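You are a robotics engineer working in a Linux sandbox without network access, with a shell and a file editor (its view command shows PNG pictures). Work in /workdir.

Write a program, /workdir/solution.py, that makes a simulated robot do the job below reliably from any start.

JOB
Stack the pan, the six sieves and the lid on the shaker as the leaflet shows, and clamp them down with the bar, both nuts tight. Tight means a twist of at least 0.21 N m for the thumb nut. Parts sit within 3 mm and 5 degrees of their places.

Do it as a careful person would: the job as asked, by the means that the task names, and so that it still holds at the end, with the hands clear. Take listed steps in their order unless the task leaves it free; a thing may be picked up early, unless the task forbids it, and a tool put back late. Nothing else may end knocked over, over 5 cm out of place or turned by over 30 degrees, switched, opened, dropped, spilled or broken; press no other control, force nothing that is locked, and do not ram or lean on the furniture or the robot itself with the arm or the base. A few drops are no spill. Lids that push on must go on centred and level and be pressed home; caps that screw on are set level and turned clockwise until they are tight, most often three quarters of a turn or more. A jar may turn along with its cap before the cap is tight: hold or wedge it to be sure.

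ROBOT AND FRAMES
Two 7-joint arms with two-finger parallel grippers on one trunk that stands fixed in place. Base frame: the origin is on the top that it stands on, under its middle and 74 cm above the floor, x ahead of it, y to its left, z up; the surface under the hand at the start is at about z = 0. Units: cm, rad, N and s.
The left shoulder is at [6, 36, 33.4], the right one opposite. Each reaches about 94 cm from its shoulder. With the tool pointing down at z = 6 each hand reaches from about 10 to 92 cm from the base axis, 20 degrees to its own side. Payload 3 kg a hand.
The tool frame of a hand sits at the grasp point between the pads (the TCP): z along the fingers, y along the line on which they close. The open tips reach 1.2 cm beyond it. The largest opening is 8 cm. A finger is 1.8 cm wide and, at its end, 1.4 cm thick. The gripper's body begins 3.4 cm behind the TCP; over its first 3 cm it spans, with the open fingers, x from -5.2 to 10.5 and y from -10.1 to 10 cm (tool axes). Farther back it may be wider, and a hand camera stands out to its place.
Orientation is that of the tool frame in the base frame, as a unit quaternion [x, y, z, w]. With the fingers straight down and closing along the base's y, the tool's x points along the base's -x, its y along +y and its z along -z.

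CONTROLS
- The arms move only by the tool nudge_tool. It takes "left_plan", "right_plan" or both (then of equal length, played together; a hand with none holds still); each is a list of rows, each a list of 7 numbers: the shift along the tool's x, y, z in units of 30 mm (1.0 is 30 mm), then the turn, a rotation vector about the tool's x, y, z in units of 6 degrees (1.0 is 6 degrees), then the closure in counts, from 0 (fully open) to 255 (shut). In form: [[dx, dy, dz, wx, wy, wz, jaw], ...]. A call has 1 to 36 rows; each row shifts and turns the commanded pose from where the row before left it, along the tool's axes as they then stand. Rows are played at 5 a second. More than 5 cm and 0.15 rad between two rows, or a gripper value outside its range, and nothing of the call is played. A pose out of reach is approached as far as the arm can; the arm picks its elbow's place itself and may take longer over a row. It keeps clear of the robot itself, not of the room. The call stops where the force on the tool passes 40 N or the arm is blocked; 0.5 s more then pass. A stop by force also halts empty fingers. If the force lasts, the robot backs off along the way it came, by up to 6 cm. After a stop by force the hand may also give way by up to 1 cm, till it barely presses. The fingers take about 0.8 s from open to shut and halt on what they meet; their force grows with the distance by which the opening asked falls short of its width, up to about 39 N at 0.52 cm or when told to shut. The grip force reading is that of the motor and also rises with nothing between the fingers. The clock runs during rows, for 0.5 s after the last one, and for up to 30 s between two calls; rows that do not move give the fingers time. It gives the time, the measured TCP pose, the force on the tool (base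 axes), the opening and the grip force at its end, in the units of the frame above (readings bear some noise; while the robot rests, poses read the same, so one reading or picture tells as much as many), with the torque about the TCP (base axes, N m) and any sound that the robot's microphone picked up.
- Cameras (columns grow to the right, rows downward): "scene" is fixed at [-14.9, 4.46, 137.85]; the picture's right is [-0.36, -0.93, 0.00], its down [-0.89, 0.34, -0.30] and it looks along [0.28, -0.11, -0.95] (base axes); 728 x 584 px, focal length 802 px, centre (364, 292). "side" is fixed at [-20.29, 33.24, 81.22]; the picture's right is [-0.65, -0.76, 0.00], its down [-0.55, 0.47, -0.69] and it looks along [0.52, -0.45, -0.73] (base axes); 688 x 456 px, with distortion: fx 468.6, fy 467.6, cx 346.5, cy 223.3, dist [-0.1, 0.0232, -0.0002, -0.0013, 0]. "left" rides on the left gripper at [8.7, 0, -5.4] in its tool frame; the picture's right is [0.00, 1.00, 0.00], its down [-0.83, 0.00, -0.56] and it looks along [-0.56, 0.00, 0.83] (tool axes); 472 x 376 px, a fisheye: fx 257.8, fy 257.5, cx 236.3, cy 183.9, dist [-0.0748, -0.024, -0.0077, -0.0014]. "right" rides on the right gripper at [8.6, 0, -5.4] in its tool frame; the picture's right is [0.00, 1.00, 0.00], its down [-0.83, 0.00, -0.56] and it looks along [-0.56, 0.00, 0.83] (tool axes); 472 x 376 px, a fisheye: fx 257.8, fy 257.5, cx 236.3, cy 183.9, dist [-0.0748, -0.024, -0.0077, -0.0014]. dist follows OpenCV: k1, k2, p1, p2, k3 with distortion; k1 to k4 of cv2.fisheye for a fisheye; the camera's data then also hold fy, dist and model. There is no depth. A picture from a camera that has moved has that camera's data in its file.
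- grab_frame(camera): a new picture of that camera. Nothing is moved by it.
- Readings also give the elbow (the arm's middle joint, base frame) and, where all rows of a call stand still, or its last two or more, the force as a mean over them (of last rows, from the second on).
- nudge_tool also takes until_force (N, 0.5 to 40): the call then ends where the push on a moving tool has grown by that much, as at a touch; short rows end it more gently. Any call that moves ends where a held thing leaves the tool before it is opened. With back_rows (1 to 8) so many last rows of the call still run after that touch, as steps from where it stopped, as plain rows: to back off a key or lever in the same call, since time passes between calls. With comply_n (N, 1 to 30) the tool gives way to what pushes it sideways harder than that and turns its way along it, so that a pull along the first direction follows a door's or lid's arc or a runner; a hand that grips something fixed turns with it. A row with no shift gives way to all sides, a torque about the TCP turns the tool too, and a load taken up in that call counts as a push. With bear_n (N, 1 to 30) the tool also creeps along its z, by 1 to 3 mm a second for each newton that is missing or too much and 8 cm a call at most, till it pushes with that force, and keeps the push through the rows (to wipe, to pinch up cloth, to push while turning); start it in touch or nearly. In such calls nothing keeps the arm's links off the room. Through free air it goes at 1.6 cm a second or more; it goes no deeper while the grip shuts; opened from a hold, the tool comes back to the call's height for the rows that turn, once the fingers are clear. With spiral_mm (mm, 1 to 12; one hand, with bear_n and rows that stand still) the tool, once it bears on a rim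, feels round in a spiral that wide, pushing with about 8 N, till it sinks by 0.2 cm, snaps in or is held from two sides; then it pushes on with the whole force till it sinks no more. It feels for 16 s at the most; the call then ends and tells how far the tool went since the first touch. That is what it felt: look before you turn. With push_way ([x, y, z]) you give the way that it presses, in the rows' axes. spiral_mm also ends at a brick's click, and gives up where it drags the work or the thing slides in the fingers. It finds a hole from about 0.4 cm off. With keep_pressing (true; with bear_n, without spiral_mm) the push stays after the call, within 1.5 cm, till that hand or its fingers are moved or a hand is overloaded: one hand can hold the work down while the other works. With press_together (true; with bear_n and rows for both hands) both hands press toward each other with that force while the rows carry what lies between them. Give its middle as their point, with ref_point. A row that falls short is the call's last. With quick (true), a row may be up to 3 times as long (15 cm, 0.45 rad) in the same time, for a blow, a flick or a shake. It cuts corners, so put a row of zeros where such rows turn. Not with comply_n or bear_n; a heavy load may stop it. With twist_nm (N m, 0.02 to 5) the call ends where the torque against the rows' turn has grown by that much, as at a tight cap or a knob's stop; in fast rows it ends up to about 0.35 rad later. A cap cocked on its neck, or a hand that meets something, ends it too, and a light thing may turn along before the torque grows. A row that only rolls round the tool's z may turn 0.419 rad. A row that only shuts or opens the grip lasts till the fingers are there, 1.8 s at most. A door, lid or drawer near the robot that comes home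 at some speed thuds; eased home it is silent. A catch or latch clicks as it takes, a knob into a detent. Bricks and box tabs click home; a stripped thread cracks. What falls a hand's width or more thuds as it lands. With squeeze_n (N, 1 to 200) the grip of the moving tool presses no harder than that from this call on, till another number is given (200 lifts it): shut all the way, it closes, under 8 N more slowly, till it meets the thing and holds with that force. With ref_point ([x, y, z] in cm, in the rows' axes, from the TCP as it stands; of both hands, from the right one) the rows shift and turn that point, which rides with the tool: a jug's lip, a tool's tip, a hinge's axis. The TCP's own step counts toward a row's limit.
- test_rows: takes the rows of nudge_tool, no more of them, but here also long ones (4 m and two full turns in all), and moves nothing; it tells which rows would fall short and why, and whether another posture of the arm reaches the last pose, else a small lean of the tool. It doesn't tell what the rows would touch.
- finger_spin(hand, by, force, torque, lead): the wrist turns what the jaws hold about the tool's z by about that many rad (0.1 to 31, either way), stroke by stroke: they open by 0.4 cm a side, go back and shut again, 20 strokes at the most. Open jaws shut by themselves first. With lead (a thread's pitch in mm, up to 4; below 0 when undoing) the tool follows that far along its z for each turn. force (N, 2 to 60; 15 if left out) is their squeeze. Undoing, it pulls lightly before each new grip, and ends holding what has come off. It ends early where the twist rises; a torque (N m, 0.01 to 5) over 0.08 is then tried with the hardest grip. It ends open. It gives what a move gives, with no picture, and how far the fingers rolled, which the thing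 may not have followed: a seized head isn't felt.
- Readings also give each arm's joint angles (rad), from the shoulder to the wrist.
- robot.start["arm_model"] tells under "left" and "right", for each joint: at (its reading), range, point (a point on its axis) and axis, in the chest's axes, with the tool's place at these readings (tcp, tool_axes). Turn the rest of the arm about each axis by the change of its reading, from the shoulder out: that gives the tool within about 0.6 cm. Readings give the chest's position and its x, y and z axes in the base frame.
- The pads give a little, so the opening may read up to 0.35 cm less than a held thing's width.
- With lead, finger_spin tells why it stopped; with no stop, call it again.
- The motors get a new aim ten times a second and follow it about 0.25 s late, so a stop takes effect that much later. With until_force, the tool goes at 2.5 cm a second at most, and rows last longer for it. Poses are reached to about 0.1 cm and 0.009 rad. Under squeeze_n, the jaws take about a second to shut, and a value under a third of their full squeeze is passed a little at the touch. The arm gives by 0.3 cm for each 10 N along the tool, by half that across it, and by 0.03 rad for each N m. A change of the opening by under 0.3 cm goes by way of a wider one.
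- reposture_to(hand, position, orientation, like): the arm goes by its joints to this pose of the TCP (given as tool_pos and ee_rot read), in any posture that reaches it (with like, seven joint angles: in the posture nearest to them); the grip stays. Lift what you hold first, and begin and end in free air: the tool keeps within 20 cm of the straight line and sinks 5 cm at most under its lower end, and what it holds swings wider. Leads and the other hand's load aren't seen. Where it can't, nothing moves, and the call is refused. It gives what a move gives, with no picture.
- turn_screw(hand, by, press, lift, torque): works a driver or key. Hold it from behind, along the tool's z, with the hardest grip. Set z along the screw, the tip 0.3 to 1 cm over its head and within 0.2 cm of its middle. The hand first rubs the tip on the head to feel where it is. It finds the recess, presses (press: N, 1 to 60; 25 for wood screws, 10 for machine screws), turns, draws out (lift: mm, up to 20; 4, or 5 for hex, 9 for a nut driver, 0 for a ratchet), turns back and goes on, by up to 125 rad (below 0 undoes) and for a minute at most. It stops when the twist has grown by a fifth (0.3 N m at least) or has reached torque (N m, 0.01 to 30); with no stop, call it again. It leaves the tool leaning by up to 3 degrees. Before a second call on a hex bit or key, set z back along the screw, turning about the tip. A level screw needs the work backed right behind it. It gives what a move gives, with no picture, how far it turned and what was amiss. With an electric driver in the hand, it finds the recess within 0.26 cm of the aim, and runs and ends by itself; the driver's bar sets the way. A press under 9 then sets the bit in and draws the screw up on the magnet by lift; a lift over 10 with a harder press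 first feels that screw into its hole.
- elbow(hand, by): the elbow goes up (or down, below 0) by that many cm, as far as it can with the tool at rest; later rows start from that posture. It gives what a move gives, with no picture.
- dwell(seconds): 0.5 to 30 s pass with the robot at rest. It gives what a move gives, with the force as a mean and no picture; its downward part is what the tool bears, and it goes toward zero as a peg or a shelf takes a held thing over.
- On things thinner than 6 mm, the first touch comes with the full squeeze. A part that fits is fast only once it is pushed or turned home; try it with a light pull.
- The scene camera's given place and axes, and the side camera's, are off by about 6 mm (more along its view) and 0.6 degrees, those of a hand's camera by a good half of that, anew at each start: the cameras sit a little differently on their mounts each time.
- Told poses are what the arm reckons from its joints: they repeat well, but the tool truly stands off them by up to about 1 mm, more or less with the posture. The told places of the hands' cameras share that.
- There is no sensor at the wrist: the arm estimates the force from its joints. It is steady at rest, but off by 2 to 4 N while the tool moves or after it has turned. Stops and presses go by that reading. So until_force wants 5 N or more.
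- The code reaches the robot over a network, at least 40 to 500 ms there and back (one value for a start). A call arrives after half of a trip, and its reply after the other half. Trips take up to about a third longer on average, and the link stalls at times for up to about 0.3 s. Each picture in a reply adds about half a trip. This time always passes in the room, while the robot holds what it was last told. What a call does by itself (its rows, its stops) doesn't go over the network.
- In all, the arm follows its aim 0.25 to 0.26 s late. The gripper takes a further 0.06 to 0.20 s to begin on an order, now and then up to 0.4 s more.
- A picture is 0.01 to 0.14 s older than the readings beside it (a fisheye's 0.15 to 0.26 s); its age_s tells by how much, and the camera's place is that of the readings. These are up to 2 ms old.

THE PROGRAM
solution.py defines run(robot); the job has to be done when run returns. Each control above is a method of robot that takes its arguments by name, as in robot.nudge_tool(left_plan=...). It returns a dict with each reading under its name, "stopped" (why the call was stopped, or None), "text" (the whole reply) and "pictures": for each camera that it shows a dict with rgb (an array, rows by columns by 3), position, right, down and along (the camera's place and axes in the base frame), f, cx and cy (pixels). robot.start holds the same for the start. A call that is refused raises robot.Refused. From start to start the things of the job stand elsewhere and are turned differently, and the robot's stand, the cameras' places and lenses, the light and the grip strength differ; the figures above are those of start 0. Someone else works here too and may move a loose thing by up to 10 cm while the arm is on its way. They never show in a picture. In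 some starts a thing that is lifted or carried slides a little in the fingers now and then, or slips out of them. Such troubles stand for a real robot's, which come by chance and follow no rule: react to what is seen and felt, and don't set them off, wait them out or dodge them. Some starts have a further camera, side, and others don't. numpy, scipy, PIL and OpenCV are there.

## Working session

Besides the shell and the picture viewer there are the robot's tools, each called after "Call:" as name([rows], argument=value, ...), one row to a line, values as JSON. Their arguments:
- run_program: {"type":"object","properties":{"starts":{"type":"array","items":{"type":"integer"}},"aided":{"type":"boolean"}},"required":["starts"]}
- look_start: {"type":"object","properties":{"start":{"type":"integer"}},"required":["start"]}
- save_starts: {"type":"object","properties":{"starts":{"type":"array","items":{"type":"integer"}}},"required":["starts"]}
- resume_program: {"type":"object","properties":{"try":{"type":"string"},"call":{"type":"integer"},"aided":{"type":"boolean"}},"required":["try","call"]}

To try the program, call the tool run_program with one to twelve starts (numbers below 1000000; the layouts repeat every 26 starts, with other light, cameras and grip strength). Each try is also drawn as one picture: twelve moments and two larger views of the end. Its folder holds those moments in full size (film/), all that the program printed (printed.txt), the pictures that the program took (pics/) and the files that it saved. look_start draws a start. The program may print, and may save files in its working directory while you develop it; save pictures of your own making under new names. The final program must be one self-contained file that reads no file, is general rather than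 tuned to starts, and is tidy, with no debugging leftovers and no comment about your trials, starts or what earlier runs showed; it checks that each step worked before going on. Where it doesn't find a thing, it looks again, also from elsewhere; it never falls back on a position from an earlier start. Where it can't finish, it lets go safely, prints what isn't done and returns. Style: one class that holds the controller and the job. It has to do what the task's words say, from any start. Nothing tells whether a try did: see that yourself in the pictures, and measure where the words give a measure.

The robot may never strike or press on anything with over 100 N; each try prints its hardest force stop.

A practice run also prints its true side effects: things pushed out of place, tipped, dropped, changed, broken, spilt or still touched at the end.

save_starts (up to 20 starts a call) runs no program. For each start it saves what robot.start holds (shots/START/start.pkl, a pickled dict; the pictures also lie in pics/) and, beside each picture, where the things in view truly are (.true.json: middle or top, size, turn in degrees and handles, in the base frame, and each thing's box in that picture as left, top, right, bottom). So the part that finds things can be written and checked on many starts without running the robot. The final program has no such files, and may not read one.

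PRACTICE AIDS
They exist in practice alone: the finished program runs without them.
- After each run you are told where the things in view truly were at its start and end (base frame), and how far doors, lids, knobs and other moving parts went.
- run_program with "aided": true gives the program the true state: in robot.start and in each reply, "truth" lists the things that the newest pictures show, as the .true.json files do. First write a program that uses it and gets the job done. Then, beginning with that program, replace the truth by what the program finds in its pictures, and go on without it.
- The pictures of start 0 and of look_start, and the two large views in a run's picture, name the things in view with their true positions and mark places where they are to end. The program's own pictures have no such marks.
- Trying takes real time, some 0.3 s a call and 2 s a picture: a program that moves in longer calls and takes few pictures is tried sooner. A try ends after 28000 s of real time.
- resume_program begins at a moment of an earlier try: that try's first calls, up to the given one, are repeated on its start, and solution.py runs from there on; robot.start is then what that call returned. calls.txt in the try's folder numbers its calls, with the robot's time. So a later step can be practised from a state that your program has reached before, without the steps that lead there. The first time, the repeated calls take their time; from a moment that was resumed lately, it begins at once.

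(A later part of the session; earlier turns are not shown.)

View /workdir/v/show.png

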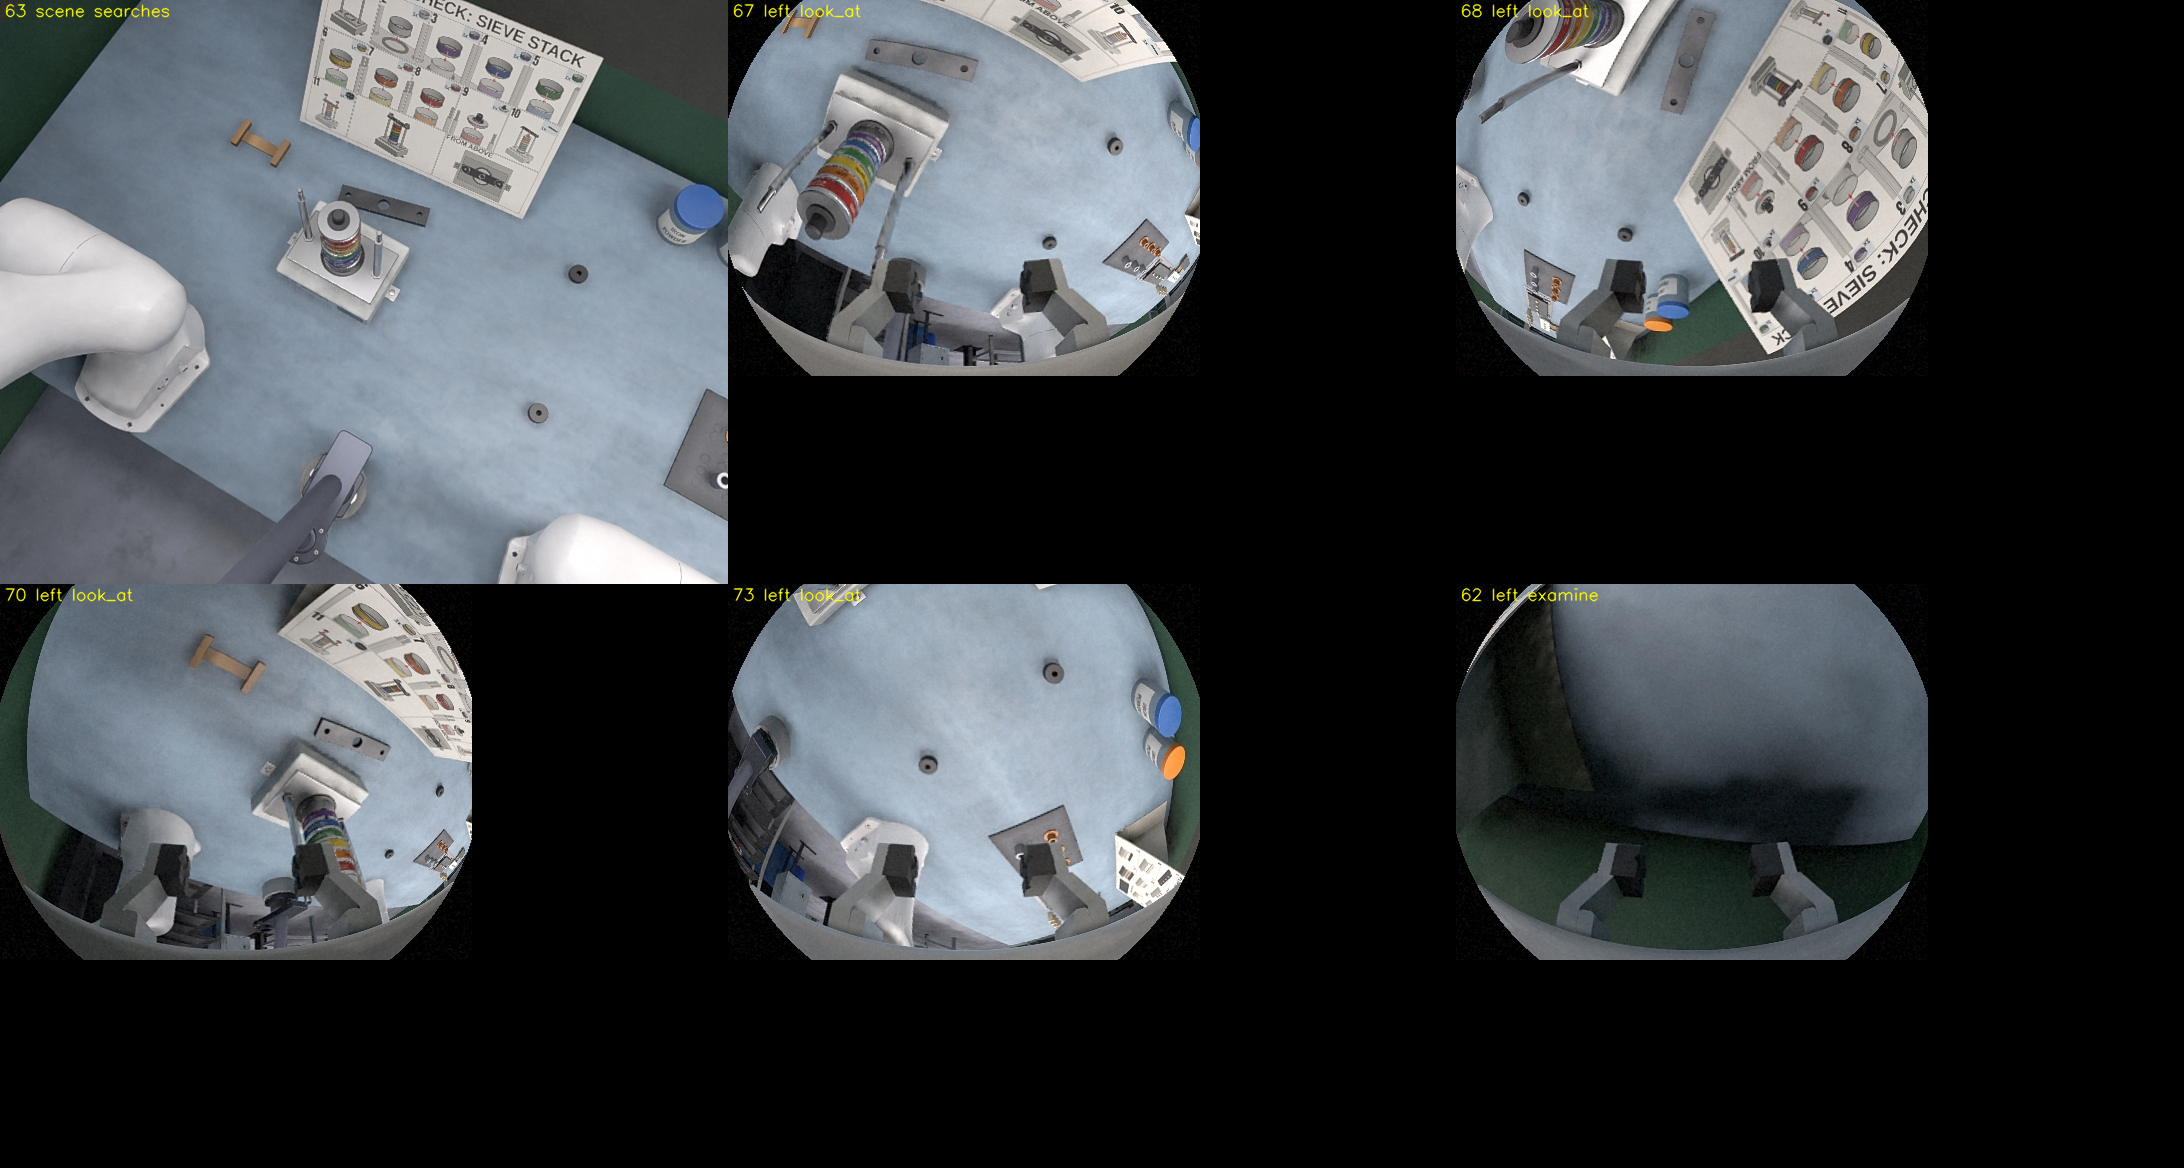

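```bash
cd /workdir; ls; wc -l src/*; cat mk.sh; cat src/a_arm.py src/b_things.py
```

```text
dev
mk.sh
mont.py
pics
runs
shots
solution.py
src
start0
truth.py
v
  184 src/a_arm.py
  120 src/b_things.py
  103 src/c_see.py
  178 src/d_fit.py
  134 src/e_spot.py
  218 src/m_ctl.py
   97 src/n_plan.py
  150 src/o_look.py
  249 src/p_job.py
 1433 total
#!/bin/bash
cd /workdir; cat src/[a-y]_*.py > solution.py
for f in "$@"; do cat dev/$f.py >> solution.py; done
python -c "import ast;ast.parse(open('/workdir/solution.py').read())"
"""Stack the pan, the six sieves and the lid on the shaker and clamp them down.

Lengths are in cm, angles in rad, places in the base frame unless a name says otherwise.
"""
from itertools import chain, islice, product

import cv2
import numpy as np
from scipy.optimize import least_squares
from scipy.sparse.csgraph import dijkstra
from scipy.spatial.transform import Rotation

# ---------------------------------------------------------------- the arms

HANDS = ("left", "right")
OTHER = {"left": "right", "right": "left"}
UP = np.array([0.0, 0.0, 1.0])
SHOULDER = {"left": np.array([6.0, 36.0, 33.4]), "right": np.array([6.0, -36.0, 33.4])}
MIRROR = {"left": np.array([-1.0, 1, -1, 1, -1, 1, -1]), "right": np.ones(7)}
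UPPER_ARM = np.array([8.25, 0.0, 31.6])
FOREARM = np.array([-8.25, 0.0, 38.4])
WRIST_TO_TCP = np.array([-8.8, 0.0, 20.7])
JOINT_LOW = np.array([-2.862, -1.728, -2.862, 0.62, -2.862, -0.576, -3.648])
JOINT_HIGH = np.array([2.862, 1.728, 2.862, 3.037, 2.862, 3.124, 2.077])
JOINT_SPARE = np.array([0.27, 0.27, 0.27, 0.1, 0.27, 0.2, 0.27])

# Balls (x, y, z, radius) that cover each link, in that link's frame, and the gap that each link keeps.
LINK_BALLS = [np.array(balls, float) for balls in (
    [(0, 0, -14, 5.7), (0, -3, -7, 5.9), (0, -7, 0, 6.2)],
    [(0, 7, 0, 6.2), (0, 0, 0, 5.7), (0, 3, 7, 5.9), (0, 0, 14, 5.7), (0, 0, 20, 5.6)],
    [(2, 1.5, 25, 5.8), (5, 4, 29, 5.8), (8.25, 5.5, 31.6, 6)],
    [(0, -5.5, 0, 6), (0, 0, 0, 5.6), (-4, -3.5, 4, 5.8), (-8.25, 0, 10, 5.6)],
    [(0, 0, -24, 5.6), (0, 1, -20, 5.4), (0, 5, -16, 4), (0, 7.5, -11, 3.6), (0, 8, -6, 4.2), (0, 8, 0, 5.4)],
    [(0, 0, 0, 5.2), (0, 4, 0, 5.2), (-4.4, 0, 0, 5.2), (-8.8, 0, -4, 4.6), (-8.8, 0, 0, 4.6), (-8.8, 0, 4, 4.5)])]
LINK_GAP = (0.0, 2.0, 3.5, 3.5, 2.0, 0.7, 0.6)
HAND_BALLS = np.array([(0, y, -5.2, 1.9) for y in np.linspace(-8.6, 8.6, 9)]
                      + [(0, y, -9.4, 3.0) for y in np.linspace(-7.6, 7.6, 5)]
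                      + [(0, 0, -14, 4.5), (0, 6.8, -13, 2.8), (0, -6.8, -13, 2.8), (9, 0, -6.4, 1.9), (5.5, 0, -8.3, 1.6)]
                      + [(-3.7, y, z, 1.6) for y in (-0.5, 0.5) for z in (-6, -8)])
FOOT_BALLS = np.array([(x, y, z, r) for y in (36, -36) for x, z, r in ((6, 1, 10.8), (6, 6.5, 10.8), (6, 12, 10.9), (-3, 2, 11.5))])
PARKED = np.array([0, -0.8, 0, 1.6, 0, 2.34, 0])
FINGER_GAP, SELF_GAP, ROUTE_GAP = 0.25, 1.0, 1.5


def rot_z(angle):
    c, s = np.cos(angle), np.sin(angle)
    o = np.zeros_like(c)
    return np.stack([c, -s, o, s, c, o, o, o, o + 1], -1).reshape(np.shape(angle) + (3, 3))


def rot_y(angle):
    c, s = np.cos(angle), np.sin(angle)
    o = np.zeros_like(c)
    return np.stack([c, o, s, o, o + 1, o, -s, o, c], -1).reshape(np.shape(angle) + (3, 3))


def rot_vec(vector):
    return Rotation.from_rotvec(vector).as_matrix()


def turn_between(axes, goal):
    """The rotation vector, in base axes, that takes axes to goal."""
    return Rotation.from_matrix(goal @ np.swapaxes(axes, -1, -2)).as_rotvec()


def tool_axes(yaw, lean=0.0):
    """Fingers down and the camera looking along yaw; with lean the fingers point that way too."""
    return rot_z(yaw) @ rot_y(np.pi - lean)


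def link_frames(hand, q):
    """Origin and axes of each link for joint angles q (..., 7); the last frame is the tool's."""
    q = np.asarray(q, float) * MIRROR[hand]
    origin, axes, frames = SHOULDER[hand] + 0 * q[..., :3], np.eye(3), []
    offsets = {3: UPPER_ARM, 4: FOREARM, 6: WRIST_TO_TCP}
    for j in range(7):
        if j in offsets:
            origin = origin + axes @ offsets[j]
        axes = axes @ (rot_y if j % 2 else rot_z)(q[..., j])
        frames.append((origin, axes))
    return frames


def tool_pose(hand, q):
    return link_frames(hand, q)[-1]


def within_limits(q, at_rest=False):
    """Whether the joints keep off their ends; a posture that the arm is sent to must keep farther off."""
    spare = JOINT_SPARE if at_rest else JOINT_SPARE / 2
    return ((q > JOINT_LOW + spare) & (q < JOINT_HIGH - spare)).all(-1)


def postures(hand, point, axes):
    """Joint angles that put the tool at this pose, sampled over the last joint's range."""
    q7 = np.linspace(JOINT_LOW[6], JOINT_HIGH[6], 160) * MIRROR[hand][6]
    wrist_axes = axes @ rot_z(-q7)
    back = SHOULDER[hand] - point + wrist_axes @ WRIST_TO_TCP
    upper, fore = np.linalg.norm(UPPER_ARM), np.linalg.norm(FOREARM)
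    bend = ((back ** 2).sum(1) - upper ** 2 - fore ** 2) / (2 * upper * fore)
    q4 = (np.arccos(np.clip(bend, -1, 1)) + np.arctan2(UPPER_ARM[0], UPPER_ARM[2])
          - np.arctan2(FOREARM[0], FOREARM[2]))
    back4 = -FOREARM - rot_y(-q4) @ UPPER_ARM
    back6 = np.einsum("nji,nj->ni", wrist_axes, back)
    swing = back4[:, 2] / np.hypot(back6[:, 0], back6[:, 2])
    found = []
    for wrist_side in (1, -1):
        q6 = wrist_side * np.arccos(np.clip(swing, -1, 1)) - np.arctan2(back6[:, 0], back6[:, 2])
        q6 = (q6 + 1.87) % (2 * np.pi) - 1.87
        back5 = np.einsum("nij,nj->ni", rot_y(q6), back6)
        q5 = np.arctan2(back4[:, 1], back4[:, 0]) - np.arctan2(back5[:, 1], back5[:, 0])
        q5 = (q5 + np.pi) % (2 * np.pi) - np.pi
        m = wrist_axes @ rot_y(-q6) @ rot_z(-q5) @ rot_y(-q4)
        for s in (1, -1):
            q = np.stack([np.arctan2(s * m[:, 1, 2], s * m[:, 0, 2]), s * np.arccos(np.clip(m[:, 2, 2], -1, 1)),
                          np.arctan2(s * m[:, 2, 1], -s * m[:, 2, 0]), q4, q5, q6, q7], 1) * MIRROR[hand]
            found.append(q[(abs(bend) < 1) & (abs(swing) < 1) & within_limits(q)])
    return np.concatenate(found)


def strain(q):
    """How awkward a posture is: twisted, stretched or near the end of a joint's range."""
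    room = np.minimum(q - JOINT_LOW, JOINT_HIGH - q) - JOINT_SPARE
    return (q ** 2) @ [0.1, 0.05, 0.5, 0, 0.4, 0, 0.02] + (12 * np.maximum(0.25 - room, 0) ** 2).sum(-1)


def follow(hand, q, shift, turn=(0, 0, 0), steps=8):
    """The postures (steps + 1, n, 7) that arms at q (n, 7) pass when their tool moves in a straight line."""
    path = [np.array(q, float)]
    start, start_axes = tool_pose(hand, path[0])
    for k in range(1, steps + 1):
        q = path[-1]
        goal, goal_axes = start + np.multiply(shift, k / steps), rot_vec(np.multiply(turn, k / steps)) @ start_axes
        for _ in range(2):
            frames = link_frames(hand, q)
            tcp, axes = frames[-1]
            spin = np.stack([a[..., 1 if j % 2 else 2] * MIRROR[hand][j] for j, (_, a) in enumerate(frames)], 1)
            lever = tcp[:, None] - np.stack([o for o, _ in frames], 1)
            jacobian = np.concatenate([np.cross(spin, lever) / 100, spin], 2)
            error = np.concatenate([(goal - tcp) / 100, turn_between(axes, goal_axes)], 1)
            gram = np.swapaxes(jacobian, 1, 2) @ jacobian + 1e-6 * np.eye(6)
            q = q + (jacobian @ np.linalg.solve(gram, error[..., None]))[..., 0]
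        path.append(q)


def hand_balls(opening):
    fingers = [(0, s * (opening / 2 + out), z, r) for s in (1, -1) for out, z, r in ((0.7, 0.3, 0.9), (1.4, -2.2, 1.2))]
    return np.r_[HAND_BALLS, fingers]


def arm_balls(hand, q, tool_balls):
    """Centres (..., n, 3), radii and link numbers of the balls that cover an arm and what rides on its tool."""
    links = [balls * [1, MIRROR[hand][0], 1, 1] for balls in LINK_BALLS] + [tool_balls]
    centres = [o[..., None, :] + b[:, :3] @ np.swapaxes(a, -1, -2) for (o, a), b in zip(link_frames(hand, q), links)]
    return (np.concatenate(centres, -2), np.concatenate([b[:, 3] for b in links]),
            np.concatenate([np.full(len(b), j) for j, b in enumerate(links)]))


def solid(centre, half=(0, 0, 0), rounding=0.0, axes=np.eye(3)):
    """An obstacle: a box with rounded edges, which may shrink to a rod or a ball."""
    return np.r_[centre, half, rounding, np.ravel(axes)]


def distance(points, solids):
    """From each point (..., 3) to the nearest of the solids."""
    nearest = np.full(points.shape[:-1], np.inf)
    for s in solids:
        out = np.maximum(abs((points - s[:3]) @ s[7:].reshape(3, 3)) - s[3:6], 0)
        nearest = np.minimum(nearest, np.sqrt(np.einsum("...i,...i", out, out)) - s[6])
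    return nearest


def ball_gaps(centres, radii, others, other_radii):
    """The narrowest gap between the balls (..., n, 3) and the other balls (..., m, 3)."""
    square = ((centres ** 2).sum(-1)[..., None] + (others ** 2).sum(-1)[..., None, :]
              - 2 * centres @ np.swapaxes(others, -1, -2))
    return ((np.sqrt(np.maximum(square, 0)) - other_radii).min(-1) - radii).min(-1)


def back_along(way, point, axes, length=np.inf):
    """The pose that lies so far back along a way from the pose at its end."""
    share = min(1.0, length / np.linalg.norm(way["back"]))
    return point + share * way["back"], rot_vec(share * way["turn"]) @ axes

# ---------------------------------------------------------------- the things

DISC_RADIUS = 2.95
RING_INNER, RING_OUTER, RING_TOP = 2.78, 3.44, 5.9
PLATE_HALF, PLATE_TOP = (4.7, 7.7), 5.55
BOX_HALF, BOX_TOP = (7.0, 8.5), 4.5
STUD_SPAN, STUD_TOP = 6.2, 24.0
BAR_HALF = np.array([7.7, 1.6, 0.6])
LEAFLET_LEAN = 0.63
HOVER = 31.0

# For each shape: its radius and height, its width where it is gripped, the height of the grip and the opening for it.
SHAPES = {
    "pan": dict(radius=2.95, height=2.7, width=5.9, grip=2.9, opening=7.7),
    "sieve": dict(radius=2.95, height=2.5, width=5.85, grip=2.1, opening=7.7),
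    "lid": dict(radius=2.95, height=3.2, width=1.8, grip=2.8, opening=4.5),
    "nut": dict(radius=1.5, height=1.8, width=3.0, grip=1.6, opening=4.8),
    "bar": dict(radius=7.9, height=1.2, width=3.2, grip=1.45, opening=4.4),
    "rest": dict(radius=5.2, height=1.4),
    "tin": dict(radius=3.9, height=9.0),
}
LEANING_GRIP = {"pan": 2.3, "lid": 3.1}
SIEVES = ("purple", "blue", "green", "yellow", "orange", "red")
SEAT = dict(zip(("pan",) + SIEVES + ("lid", "bar", "nut"), (5.5, 7.7, 9.7, 11.7, 13.7, 15.7, 17.7, 19.6, 20.95, 22.9)))

# Leans (degrees), shifts along the thing and rolls (degrees) of grips: those that can seat it, and those that can lift it.
ANY_LEAN = (0, -7, 7, -15, 11, 15, -22, 22, -30, 30, -37, -45, -55)
GRIPS = {
    "disc": (((0, -45), (0,), (0,)), (ANY_LEAN, (0,), (0,))),
    "nut": (((0,), (0,), (0,)), (ANY_LEAN, (0,), (0,))),
    "bar": (((0, -15, 15), (0, 2, -2), (0,)), ((0, -15, 15, -30, 30, -45), np.linspace(-6.4, 6.4, 9), (0, -9, 9))),
}
GRIP_LINES = ((28, 0, 0), (16, 0, 0), (14, 10, 0), (14, -10, 0), (8, 0, 0), (9, 9, 0.4), (9, -9, -0.4))
AWKWARD = 7.5

# What is put on the shaker, in order: its name and its offset along the line of the rods.
STEPS = [(name, 0.0) for name in ("pan", *SIEVES, "lid", "bar")] + [("nut", STUD_SPAN), ("nut", -STUD_SPAN)]
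# How far over its seat a part is clear of all that it could land on, and the level shifts that feel for the seat.
CLEAR = {"bar": 3.7, "nut": 1.8}
FEELERS = [(0, 0, 0)] + [radius * rot_z(angle)[:, 0] for radius, angles in ((0.2, (0, 180, 90, 270)), (0.38, range(45, 360, 90)))
                         for angle in np.radians(angles)]
SQUEEZE = 30
# A nut's pitch (mm), the least turn that runs it down, the height at which it is home, and the twist (N m) that is tight.
NUT_PITCH, NUT_RUN, NUT_HOME, TIGHT = 1.25, 25.0, 22.1, 0.21
# The turn of a stroke that tightens a nut, and the twists asked of one stroke after another.
STROKE, TWISTS = 0.7, (0.5, 0.5, 0.45, 0.4, 0.35, 0.3, 0.25)


def shape_of(name):
    return "sieve" if name in SIEVES else name


def held_as(shape, lean=0.0, shift=0.0):
    """A load: where a thing is in the tool's frame when the tool grips it leaning and shifted along its x."""
    axes = tool_axes(0.0, lean).T
    height = LEANING_GRIP.get(shape, SHAPES[shape]["grip"]) if lean else SHAPES[shape]["grip"]
    return dict(shape=shape, at=-axes @ [shift, 0, height], axes=axes, lean=lean, shift=shift)


def tool_for(load, at, axes):
    """The tool's pose that has the load at this pose."""
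    tool = axes @ load["axes"].T
    return at - tool @ load["at"], tool


def grip_pose(thing, grip):
    """The tool's pose for gripping a thing; a grip that is rolled sideways stands a little higher."""
    at = thing["at"] + 2.2 * abs(grip["roll"]) * UP
    return tool_for(grip["load"], at, thing["axes"] @ rot_z(grip["spin"]) @ rot_vec([grip["roll"], 0, 0]))


def thing_solids(thing):
    """A thing's place is that of the middle of its underside."""
    shape, at, axes = SHAPES[thing["shape"]], thing["at"], thing["axes"]
    middle = at + axes[:, 2] * shape["height"] / 2
    if thing["shape"] == "bar":
        return [solid(middle, BAR_HALF, 0.0, axes)]
    if thing["shape"] == "rest":
        blocks = [solid(middle + x * axes[:, 0], (0.8, 2.7, 0.7), 0.0, axes) for x in (4, -4)]
        return blocks + [solid(at, (4, 1, 0.5), 0.0, axes)]
    if thing["shape"] == "tin":
        return [solid(at, (0, 0, shape["height"] - 2), shape["radius"])]
    return [solid(middle - 0.3 * UP, rounding=shape["radius"])]


def load_balls(load):
    """Balls that cover a held thing, whose place is given in the tool's frame."""
    shape = SHAPES[load["shape"]]
    middle = load["at"] + load["axes"][:, 2] * shape["height"] / 2
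    if load["shape"] == "bar":
        return np.array([np.r_[middle + x * load["axes"][:, 0], 1.8] for x in np.linspace(-6.3, 6.3, 6)])
    return np.array([np.r_[middle, shape["radius"]]])


def shaker_solids(shaker):
    axes = rot_z(shaker[2])
    rods = [solid(np.r_[shaker[:2], 14] + s * STUD_SPAN * axes[:, 1], (0, 0, STUD_TOP - 14.4), 0.5) for s in (1, -1)]
    return rods + [solid(np.r_[shaker[:2], 0], (*BOX_HALF, BOX_TOP), 0.0, axes),
                   solid(np.r_[shaker[:2], 0], (*PLATE_HALF, PLATE_TOP), 0.0, axes),
                   solid(np.r_[shaker[:2], 0], (1.0, 10.0, 0.8), 0.0, axes)]


def room_solids(shaker):
    """The walls behind and to the left of the bench that the shaker is bolted to, and the next workplace on it."""
    x, y = shaker[:2]
    return [solid((x + 139, 0, 0), (100, 300, 300)), solid((0, y + 158, 0), (300, 100, 300)),
            solid((x + 35, y - 103, 0), (50, 50, 10)), solid((x + 68, y - 125, 0), (50, 50, 28))]


def pole_solids():
    """The robot's camera pole with its foot and clamp."""
    return [solid((0, 0, 1), rounding=5.8), solid((0, 0, 5), rounding=4.0), solid((-2, 0, 9.3), (8.7, 2.4, 0.5), 0.5),
            solid((-9.5, 0, 60), (0, 0, 50), 2.5, rot_y(-0.149))]


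def leaflet_solid(foot, yaw):
    """The leaflet, which leans back from the middle of its foot."""
    axes = rot_z(yaw) @ rot_y(LEAFLET_LEAN)
    return solid(np.r_[foot, 0] + axes @ [10, 0, 16.4], (10, 21, 16.4), 1.0, axes)
```

```bash
cd /workdir; cat src/m_ctl.py src/n_plan.py
```

```text
class Stuck(Exception):
    """The job can't go on."""


class SieveStacker:
    """Drives the two arms and does the job."""

    def __init__(self, robot):
        self.robot = robot
        self.state = robot.start
        self.aim = {hand: self.pose(hand) for hand in HANDS}
        self.opening = {hand: 8.0 for hand in HANDS}
        self.held = {hand: None for hand in HANDS}
        self.things = []
        self.fixtures = pole_solids()
        self.mounts = {camera: np.zeros(6) for camera in (*HANDS, "scene")}
        self.shaker = None
        self.shaker_for = {}
        self.failed = []
        self.placed = []
        self.seats = {}
        self.working = None
        self.trail = {hand: [] for hand in HANDS}

    # ------------------------------------------------------------ readings

    def joints(self, hand):
        return np.array(self.state[hand + "_joint angles"], float)

    def pose(self, hand):
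        return (np.array(self.state[hand + "_tool_pos"], float),
                Rotation.from_quat(self.state[hand + "_ee_rot"]).as_matrix())

    def width(self, hand):
        return self.state[hand + "_width"]

    def stopped_by(self, words):
        return words in (self.state["stopped"] or "")

    # ------------------------------------------------------------ free room

    def obstacles(self, ignore=None, loose=True):
        """What the arms keep off, as solids; ignore is a thing, or "stack"."""
        solids = self.fixtures + [s for thing in self.things if loose and thing is not ignore for s in thing_solids(thing)]
        if self.placed and ignore != "stack":
            top = max(SEAT[name] for name in self.placed) + 3
            half = (1.5, STUD_SPAN if "bar" in self.placed else 1.5, top - 1.3)
            solids.append(solid(np.r_[self.shaker[:2], 0], half, 1.3, rot_z(self.shaker[2])))
        return solids

    def tool_balls(self, hand):
        """The hand, its fingers and what they hold."""
        load = self.held[hand]
        return np.r_[hand_balls(SHAPES[load["shape"]]["width"]), load_balls(load)] if load else hand_balls(self.opening[hand])

    def clearance(self, hand, q, solids, tool_balls, other_q=PARKED):
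        """The room to spare in each of the postures q (..., 7); below zero the arm comes too near something."""
        centres, radii, link = arm_balls(hand, q, tool_balls)
        fingers = np.arange(len(link)) >= len(link) - len(tool_balls) + len(HAND_BALLS)
        room = np.minimum(distance(centres, solids), np.where(fingers, np.inf, centres[..., 2]))
        room -= radii + np.where(fingers, FINGER_GAP, np.take(LINK_GAP, link))
        others, other_radii, other_link = arm_balls(OTHER[hand], other_q, hand_balls(8))
        far, near = link >= 5, link < 2
        return np.minimum.reduce([
            room[..., link > 0].min(-1),
            ball_gaps(centres, radii, others, other_radii + np.where(other_link < 2, SELF_GAP, 4)),
            ball_gaps(centres[..., far, :], radii[far], centres[..., near, :], radii[near] + SELF_GAP),
            ball_gaps(centres[..., link >= 3, :], radii[link >= 3], FOOT_BALLS[:, :3], FOOT_BALLS[:, 3])])

    def approaches(self, goals, solids, tool_balls, lines=((0, 0, 0),)):
        """Ways to come in a straight line to one of the goals, roughly the best first.

        A goal is a dict with hand, point, axes and cost. A way adds the shift (back) and the turn to where that
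        line begins, and the posture (top) there. Each of the lines to try is a rise, a level shift square to
        the jaws and a change of the lean.
        """
        choices = []
        balls = np.array([goal["point"] + tool_balls[:, :3] @ goal["axes"].T for goal in goals]).reshape(-1, len(tool_balls), 3)
        off_feet = ball_gaps(balls, tool_balls[:, 3], FOOT_BALLS[:, :3], FOOT_BALLS[:, 3]) > 0
        for goal, room in zip(goals, (distance(balls, solids) - tool_balls[:, 3]).min(1) * off_feet):
            if room > FINGER_GAP:
                q = postures(goal["hand"], goal["point"], goal["axes"])
                q = q[np.argsort(strain(q))[:60:3]]
                setbacks = sum(2 * (abs(q - top).max(1) < 1.0) for hand, top in self.failed if hand == goal["hand"])
                choices += [(cost, goal, row) for cost, row in zip(strain(q) + goal["cost"] + 2 / (0.3 + room) + setbacks, q)]
        choices.sort(key=lambda choice: choice[0])
        for first in range(0, min(len(choices), 1800), 60):
            ways = []
            for hand in HANDS:
                batch = [choice for choice in choices[first:first + 60] if choice[1]["hand"] == hand]
                q = np.reshape([choice[2] for choice in batch], (-1, 7))
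                left = np.flatnonzero(self.clearance(hand, q, solids, tool_balls) > 0)
                for rank, (rise, aside, lean) in enumerate(lines):
                    if not len(left):
                        break
                    jaws = np.array([batch[k][1]["axes"][:, 1] for k in left])
                    back, turn = rise * UP + aside * np.cross(jaws, UP), -lean * jaws
                    path = follow(hand, q[left], back, turn, steps=int(np.linalg.norm(back[0]) / 2.5) + 1)
                    room = self.clearance(hand, path, solids, tool_balls).min(0)
                    good = (room > 0) & within_limits(path).all(0) & within_limits(path[-1], at_rest=True)
                    for k in np.flatnonzero(good):
                        cost, goal, _ = batch[left[k]]
                        cost += (strain(path[:, k]).max() / 2 + 0.2 * rank + 0.3 / (0.5 + room[k])
                                 + 0.05 * abs(path[-1, k] - self.joints(hand)).sum())
                        ways.append(dict(goal, back=back[k], turn=turn[k], top=path[-1, k], cost=cost))
                    left = left[~good]
            yield from sorted(ways, key=lambda way: way["cost"])

    def line_is_free(self, hand, point, axes, ignore=None):
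        start, start_axes = self.aim[hand]
        path = follow(hand, self.joints(hand)[None], point - start, turn_between(start_axes, axes))
        room = self.clearance(hand, path, self.obstacles(ignore), hand_balls(self.opening[hand] or self.width(hand)))
        return room.min() > -0.25

    def route(self, hand, goal, ceiling):
        """Postures that lead the arm to the goal along free straight lines in its joints, or None.

        A load is carried no higher than the ceiling.
        """
        solids, tool_balls = self.obstacles(), self.tool_balls(hand)
        nodes = ends = np.array([self.joints(hand), goal])

        def room(q):
            return self.clearance(hand, q, solids, tool_balls, self.joints(OTHER[hand]))

        def upright(q):
            tcp, axes = tool_pose(hand, q)
            return (axes[..., 2, 2] < -0.2) & (tcp[..., 2] < ceiling) if self.held[hand] else axes[..., 2, 2] < 0.5

        end_room, end_tcp = np.minimum(room(ends) - 0.2, ROUTE_GAP), tool_pose(hand, ends)[0]
        vias = [[swing, lean, 0, bend, 0, np.pi - lean - bend + tip, ends[:, 6].mean()]
                for swing in np.linspace(-1.5, 1.5, 7) for lean, bend, tip in ((-0.2, 1.9, 0), (0.3, 1.3, 0), (-0.8, 2.1, 0.3))]
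        for shift in ((0, 0, 12), (10, 0, 10), (8, 8, 8), (8, -8, 8)):
            vias += list(follow(hand, ends, shift, steps=3)[-1])
        vias, tested, chance = np.array(vias + self.trail[hand][-6:]), {}, np.random.default_rng(len(self.failed))
        for spread in (0.25, 0.4, 0.6, 0.6):
            nodes = np.r_[nodes, vias[within_limits(vias, at_rest=True) & upright(vias) & (room(vias) > ROUTE_GAP)][:50]]
            lengths = np.linalg.norm((nodes[:, None] - nodes) * [1, 1, 1, 1, 0.5, 0.5, 0.1], axis=2) + 0.5
            for _ in range(50):
                for (a, b), free in tested.items():
                    lengths[a, b] = lengths[b, a] = lengths[a, b] * free
                reach, before = dijkstra(lengths, indices=1, return_predecessors=True)
                if np.isinf(reach[0]):
                    break
                stops = [0]
                while stops[-1] != 1:
                    stops.append(before[stops[-1]])
                for a, b in zip(stops, stops[1:]):
                    if (a, b) not in tested:
                        path = np.linspace(nodes[a], nodes[b], int(abs(nodes[a] - nodes[b]).max() / 0.06) + 2)
                        away = np.linalg.norm(tool_pose(hand, path)[0][:, None] - end_tcp, axis=2)
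                        spare = np.minimum((end_room + np.maximum(away - 10, 0) / 10).min(1), ROUTE_GAP)
                        tested[a, b] = upright(path[1:]).all() and (room(path) > spare).all()
                    if not tested[a, b]:
                        break
                else:
                    return nodes[stops[1:]]
            share = np.clip(chance.uniform(-0.5, 1.5, (400, 1)), 0, 1)
            vias = ends[0] + share * (ends[1] - ends[0]) + chance.normal(0, spread, (400, 7))
        return None

    # ------------------------------------------------------------ moves

    def take_reply(self, hand, reply):
        self.state = reply
        if self.held[hand] and (self.stopped_by("left the tool") or self.width(hand) < 0.5):
            print(f"The {self.held[hand]['shape']} slipped out of the {hand} hand.")
            self.held[hand] = None

    def nudge(self, hand, rows, **options):
        jaw = 255 if self.opening[hand] == 0 else round(255 * (1 - self.opening[hand] / 8))
        plan = [[float(v) for v in row] + [jaw] for row in rows]
        self.take_reply(hand, self.robot.nudge_tool(**{hand + "_plan": plan}, **options))

    def slide(self, hand, point, axes=None, step=3.5, turn_step=0.12, **options):
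        """Moves the tool in a straight line; tells whether it got there."""
        start, start_axes = self.aim[hand]
        axes = start_axes if axes is None else axes
        shift, turn = point - start, turn_between(start_axes, axes)
        count = int(min(35, max(np.linalg.norm(shift) / step, np.linalg.norm(turn) / turn_step))) + 1
        passed = rot_vec(np.outer(np.arange(count) / count, turn)) @ start_axes
        self.nudge(hand, np.c_[shift @ passed / 3, turn @ passed / np.radians(6)] / count, **options)
        now, now_axes = self.pose(hand)
        there = (not self.state["stopped"] and np.linalg.norm(now - point) < 0.6
                 and np.linalg.norm(turn_between(now_axes, axes)) < 0.05)
        self.aim[hand] = (np.array(point, float), axes) if there else (now, now_axes)
        return there

    def set_opening(self, hand, opening, **options):
        self.opening[hand] = opening
        self.nudge(hand, np.zeros((1, 6)), **options)

    def swing(self, hand, q, halvings=2):
        """Moves the arm by its joints to a posture close by, in shorter steps where the robot refuses."""
        point, axes = tool_pose(hand, q)
        try:
            self.take_reply(hand, self.robot.reposture_to(hand=hand, position=point.tolist(), like=q.tolist(),
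                                                          orientation=Rotation.from_matrix(axes).as_quat().tolist()))
        except self.robot.Refused:
            return halvings > 0 and all(self.swing(hand, stop, halvings - 1) for stop in ((self.joints(hand) + q) / 2, q))
        there = not self.state["stopped"] and np.linalg.norm(self.pose(hand)[0] - point) < 0.6
        self.aim[hand] = (point, axes) if there else self.pose(hand)
        return there and abs(self.joints(hand) - q).max() < 0.45

    def travel(self, hand, goal):
        """Takes the arm through free air to a posture; tells whether it got there."""
        stops = self.route(hand, goal, 42) if self.held[hand] else None
        if stops is None:
            stops = self.route(hand, goal, np.inf)
        for stop in () if stops is None else stops:
            start = self.joints(hand)
            self.trail[hand].append(start)
            count = int((abs(stop - start) / [1.1, 1.1, 1.1, 1.1, 1.4, 1.4, 3.0]).max()) + 1
            if not all(self.swing(hand, q) for q in np.linspace(start, stop, count + 1)[1:]):
                return False
        return stops is not None

    def park(self, hand):
        return any(abs(self.joints(hand) - PARKED).max() < 0.2 or self.travel(hand, PARKED) for _ in range(2))

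    def reach(self, ways):
        """Takes an arm to the top of the first of the ways that it can get to, and returns that way."""
        loads, known = dict(self.held), len(self.failed)
        for way in islice(ways, 40):
            hand = way["hand"]
            if any(failed == hand and abs(top - way["top"]).max() < 0.3 for failed, top in self.failed[known:]):
                continue
            there = self.park(OTHER[hand]) and self.travel(hand, way["top"])
            if self.held[hand] is not loads[hand]:
                return None
            if there:
                return way
            self.failed.append((hand, way["top"]))
            if len(self.failed) > known + 6:
                break
        return None

    # ------------------------------------------------------------ choosing views, grips and spots

    def view_ways(self, target, heights, hands, yaws):
        """Ways to a pose from which a hand's camera looks aslant at a target."""
        goals = []
        for hand, height, yaw, slant in product(hands, heights, np.radians(yaws), (0.6, 0.9, 0.3)):
            point = np.r_[target[:2], height] - (slant * (height + 5.4 - target[2]) - 8.7) * rot_z(yaw)[:, 0]
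            cost = height / 10 + 4 * abs(slant - 0.7) + 0.5 * (hand != self.working)
            goals.append(dict(hand=hand, point=point, axes=tool_axes(yaw), cost=cost))
        return self.approaches(goals, self.obstacles(), hand_balls(8))

    def seat_place(self, hand, name, offset=0.0):
        """Where a part's underside belongs, as that arm reckons it."""
        shaker = self.shaker_for.get(hand, self.shaker)
        return np.r_[shaker[:2], SEAT[name]] + offset * rot_z(shaker[2])[:, 1]

    def seat_ways(self, hand, name, load, offset=0.0):
        """Ways to bring a load down on its seat on the shaker; offset is along the line of the rods."""
        at, goals = self.seat_place(hand, name, offset), []
        for yaw in np.radians((90, -90) if name == "bar" else (54, 126, -54, -126, 0, 180)):
            point, axes = tool_for(load, at, rot_z(self.shaker[2] + yaw))
            goals.append(dict(hand=hand, point=point, axes=axes, cost=0.0, yaw=self.shaker[2] + yaw))
        balls = hand_balls(SHAPES[load["shape"]]["width"] + 1.2)
        return self.approaches(goals, self.obstacles("stack"), balls, [(HOVER - goals[0]["point"][2], 0, 0)])

    def seat_cost(self, hand, name, load, offset):
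        """How well this hand could seat a part gripped so; None where it can't."""
        key = (hand, name, load["lean"], load["shift"], offset)
        if key not in self.seats:
            way = next(self.seat_ways(hand, name, load, offset), None)
            self.seats[key] = way and way["cost"]
        return self.seats[key]

    def grip_ways(self, thing, name, offset, direct):
        """Ways to grip a thing: so that it can go directly on to its seat, or else anyhow."""
        shape = thing["shape"]
        leans, shifts, rolls = GRIPS[shape if shape in GRIPS else "disc"][not direct]
        spins = (0, 180) if shape == "bar" else range(0, 360, 15 if direct else 10)
        goals = []
        for hand, lean, shift in product(HANDS, np.radians(leans), shifts):
            load = held_as(shape, lean, shift)
            onward = self.seat_cost(hand, name, load, offset) if direct else 0.0
            for spin, roll in product(np.radians(spins), np.radians(rolls)) if onward is not None else ():
                cost = onward + 2.5 * abs(lean) + 0.3 * abs(shift) + 8 * abs(roll) + 0.5 * (hand != self.working)
                goal = dict(hand=hand, cost=cost, load=load, spin=spin, roll=roll, direct=direct)
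                goal["point"], goal["axes"] = grip_pose(thing, goal)
                goals.append(goal)
        return self.approaches(goals, self.obstacles(thing), hand_balls(SHAPES[shape]["opening"]), GRIP_LINES)

    def pick_ways(self, thing, name, offset):
        """An awkward direct grip gives way to shifting the thing to a better spot first."""
        direct = self.grip_ways(thing, name, offset, True)
        first = list(islice(direct, 4))
        easy = [way for way in first if way["cost"] < AWKWARD or thing.get("shifted")]
        yield from easy
        yield from islice(self.grip_ways(thing, name, offset, False), 4)
        yield from first[len(easy):]

    def spot_ways(self, hand, name=None, offset=0.0):
        """Ways to set the load down on a free spot; with a name, one from which it can be taken on to that seat."""
        load, solids = self.held[hand], self.obstacles()
        spots = at_height(np.mgrid[-10:20:4, -40:44:4].reshape(2, -1).T + self.shaker[:2], 0.0)
        free = np.minimum(distance(spots + 2 * UP, solids), 12)
        reach = np.array([np.linalg.norm(spots[:, :2] - SHOULDER[h][:2], axis=1) for h in HANDS])
        awkward = (np.maximum(38 - reach, 0) + np.maximum(reach - 70, 0)).sum(0)
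        for k in np.argsort(awkward / 2 - free)[:25]:
            if free[k] < SHAPES[load["shape"]]["radius"] + 2:
                continue
            goals = []
            for yaw in np.radians(np.arange(0, 360, 30)):
                point, axes = tool_for(load, spots[k], rot_z(yaw))
                goals.append(dict(hand=hand, point=point, axes=axes, cost=0.0, at=spots[k], yaw=yaw))
            for way in islice(self.approaches(goals, solids, hand_balls(SHAPES[load["shape"]]["opening"]), GRIP_LINES[:2]), 1):
                there = dict(shape=load["shape"], at=spots[k], axes=rot_z(way["yaw"] * (load["shape"] == "bar")))
                if name is None or next(self.grip_ways(there, name, offset, True), None):
                    yield dict(way, thing=there)
```

```bash
cd /workdir; cat src/o_look.py
```

```text
    # ------------------------------------------------------------ looking

    def picture(self, camera):
        """A new view from a camera, with the solids that may block it."""
        view = remounted(as_view(self.robot.grab_frame(camera=camera)["pictures"][camera]), self.mounts[camera])
        view["arms"] = [solid((6, y, 0), (0, 0, 12), 8.0) for y in (36, -36)]
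        for hand in HANDS:
            centres, radii, _ = arm_balls(hand, self.joints(hand), self.tool_balls(hand))
            view["arms"] += [solid(centre, rounding=radius) for centre, radius in zip(centres, radii)]
        return view

    def look(self, camera):
        view = self.picture(camera)
        self.note(view)
        return view

    def note(self, view):
        """Brings the list of things up to date with a view."""
        screens = view["arms"] + self.obstacles(loose=False)
        by_hand = view["model"] == "fisheye"

        def blur(at):
            return np.linalg.norm(at - view["origin"]) ** 2 / (100 * view["origin"][2]) if by_hand else 0.6

        def shows(at):
            return (at[0] > -3 and blur(at) < 1.3 and sight_room(view, at, screens) > 0
                    and distance(at * [1, 1, 0], self.fixtures) > 0.8)

        unseen = list(self.things)
        for found in spot_things(view, shows):
            thing = next((old for old in unseen if same_thing(old, found)), None)
            if thing is None:
                thing = dict(found, votes={}, blur=np.inf, sightings=0)
                self.things.append(thing)
            unseen = [old for old in unseen if old is not thing]
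            doubt = blur(found["at"])
            if doubt < 1.3 * thing["blur"] or np.linalg.norm((found["at"] - thing["at"])[:2]) > 2 * doubt + 0.5:
                thing.update(shape=found["shape"], at=found["at"], axes=same_way(found["axes"], thing["axes"]), blur=doubt)
            thing["sightings"] += 1 + by_hand
            name_thing(thing, *(band_vote(view, found) if found["shape"] in ("sieve", "pan") and by_hand else (None, 0.0)))
        for thing in unseen:
            radius = min(SHAPES[thing["shape"]]["radius"], 5)
            rim = thing["at"] + (radius + 1) * rot_z(np.arange(6.0))[:, :, 0]
            if (by_hand and thing["shape"] in EDGES and blur(thing["at"]) < 0.55 and in_picture(view, rim).all()
                    and sight_room(view, thing["at"] + 1.5 * UP, screens) > radius + 0.5
                    and fit_level(view, thing, 0.45, 0.15)["match"] < 0.5):
                self.forget(thing)

    def knows(self, thing):
        return any(other is thing for other in self.things)

    def forget(self, thing):
        self.things = [other for other in self.things if other is not thing]

    def ring_views(self):
        """Views that may show the shaker: the scene camera's, then those of the hands as they sweep the bench from on high."""
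        for hand in HANDS:
            self.park(hand)
        yield self.picture("scene")
        for swing, hand in product((0.0, 0.5, -0.5), HANDS):
            if self.travel(hand, PARKED + swing * np.eye(7)[0]):
                yield self.picture(hand)
            self.park(hand)

    def locate_shaker(self):
        """Finds the shaker and the leaflet, measures the shaker with both hands, and notes what lies about."""
        for view in self.ring_views():
            contrast, ring = find_ring(view)
            if contrast < 0.3:
                continue
            self.shaker, self.things = np.r_[ring, 0.0], []
            foot, _ = find_leaflet(view, self.shaker)
            self.set_fixtures(foot)
            self.note(view)
            views = [seen for hand in HANDS for seen in self.calibrate_hand(hand, foot)]
            if self.shaker_for:
                break
        else:
            raise Stuck("the shaker was not found")
        shift, self.things = np.r_[self.shaker[:2] - ring, 0], []
        self.set_fixtures(foot + shift)
        if view["model"] != "fisheye":
            self.mounts["scene"][:3] = shift @ view["axes"]
            self.note(remounted(view, self.mounts["scene"]))
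        for view in views:
            self.note(view)

    def set_fixtures(self, leaflet):
        self.fixtures = (pole_solids() + shaker_solids(self.shaker) + room_solids(self.shaker)
                         + [leaflet_solid(leaflet[:2], leaflet[2])])

    def calibrate_hand(self, hand, leaflet):
        """Looks at the shaker from all sides and then from between its rods; returns the views, put right."""
        views, start, doubt = [], self.shaker, 0.2 if self.shaker_for else 1.5
        self.working = hand
        for yaw in range(0, 360, 90):
            if self.reach(self.view_ways(np.r_[self.shaker[:2], RING_TOP], (32, 40), [hand], (yaw, yaw - 30, yaw + 30))):
                views.append(self.picture(hand))
        place, mount, matched = calibrate(views, start, doubt)
        if matched >= 2 or (matched and self.shaker_for):
            if not self.shaker_for:
                self.shaker = place
                self.set_fixtures(leaflet)
            self.shaker_for[hand] = place
            way = self.reach(chain(*(self.seat_ways(hand, "pan", held_as("pan", lean)) for lean in (0, -np.pi / 4))))
            if way:
                self.opening[hand] = 7.0
                for height in (12, 4.5):
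                    self.slide(hand, way["point"] + height * UP)
                    views.append(self.picture(hand))
                self.slide(hand, way["point"] + way["back"])
                self.shaker_for[hand], mount, _ = calibrate(views, start, doubt)
            self.mounts[hand] = mount
        return [remounted(view, self.mounts[hand]) for view in views]

    def look_at(self, target, heights, yaws=range(0, 360, 30)):
        way = self.reach(self.view_ways(target, heights, HANDS, yaws))
        if way:
            self.look(way["hand"])

    def searches(self):
        """Looks from ever more places, pausing after each."""
        yield
        yield from self.read_bands()
        for hand in HANDS:
            self.park(hand)
        for camera in ("scene", *HANDS):
            self.look(camera)
        yield
        yield from self.read_bands()
        for y, x in product((-15, 15, -40, 40), (-18, 0, 22)):
            self.look_at(np.r_[self.shaker[:2] + (x, y), 0], (30, 40))
            yield
            yield from self.read_bands()

    def read_bands(self):
        """Looks closely at each sieve or pan that has no name yet, pausing after each look."""
        for thing, sides in product(list(self.things), ((0, 360), (0, 180), (180, 360))):
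            if thing["name"] is None and thing.get("reads", 0) < 5 and self.knows(thing):
                thing["reads"] = thing.get("reads", 0) + 1
                self.look_at(thing["at"], (13, 18, 26, 36), range(*sides, 30))
                yield

    def find(self, name):
        for _ in self.searches():
            found = [thing for thing in self.things if thing["name"] == name and thing.get("misses", 0) < 6]
            if found:
                return max(found, key=lambda thing: min(thing["sightings"], 6) - 2 * thing.get("misses", 0))
        raise Stuck(f"the {name} was not found within reach")
```

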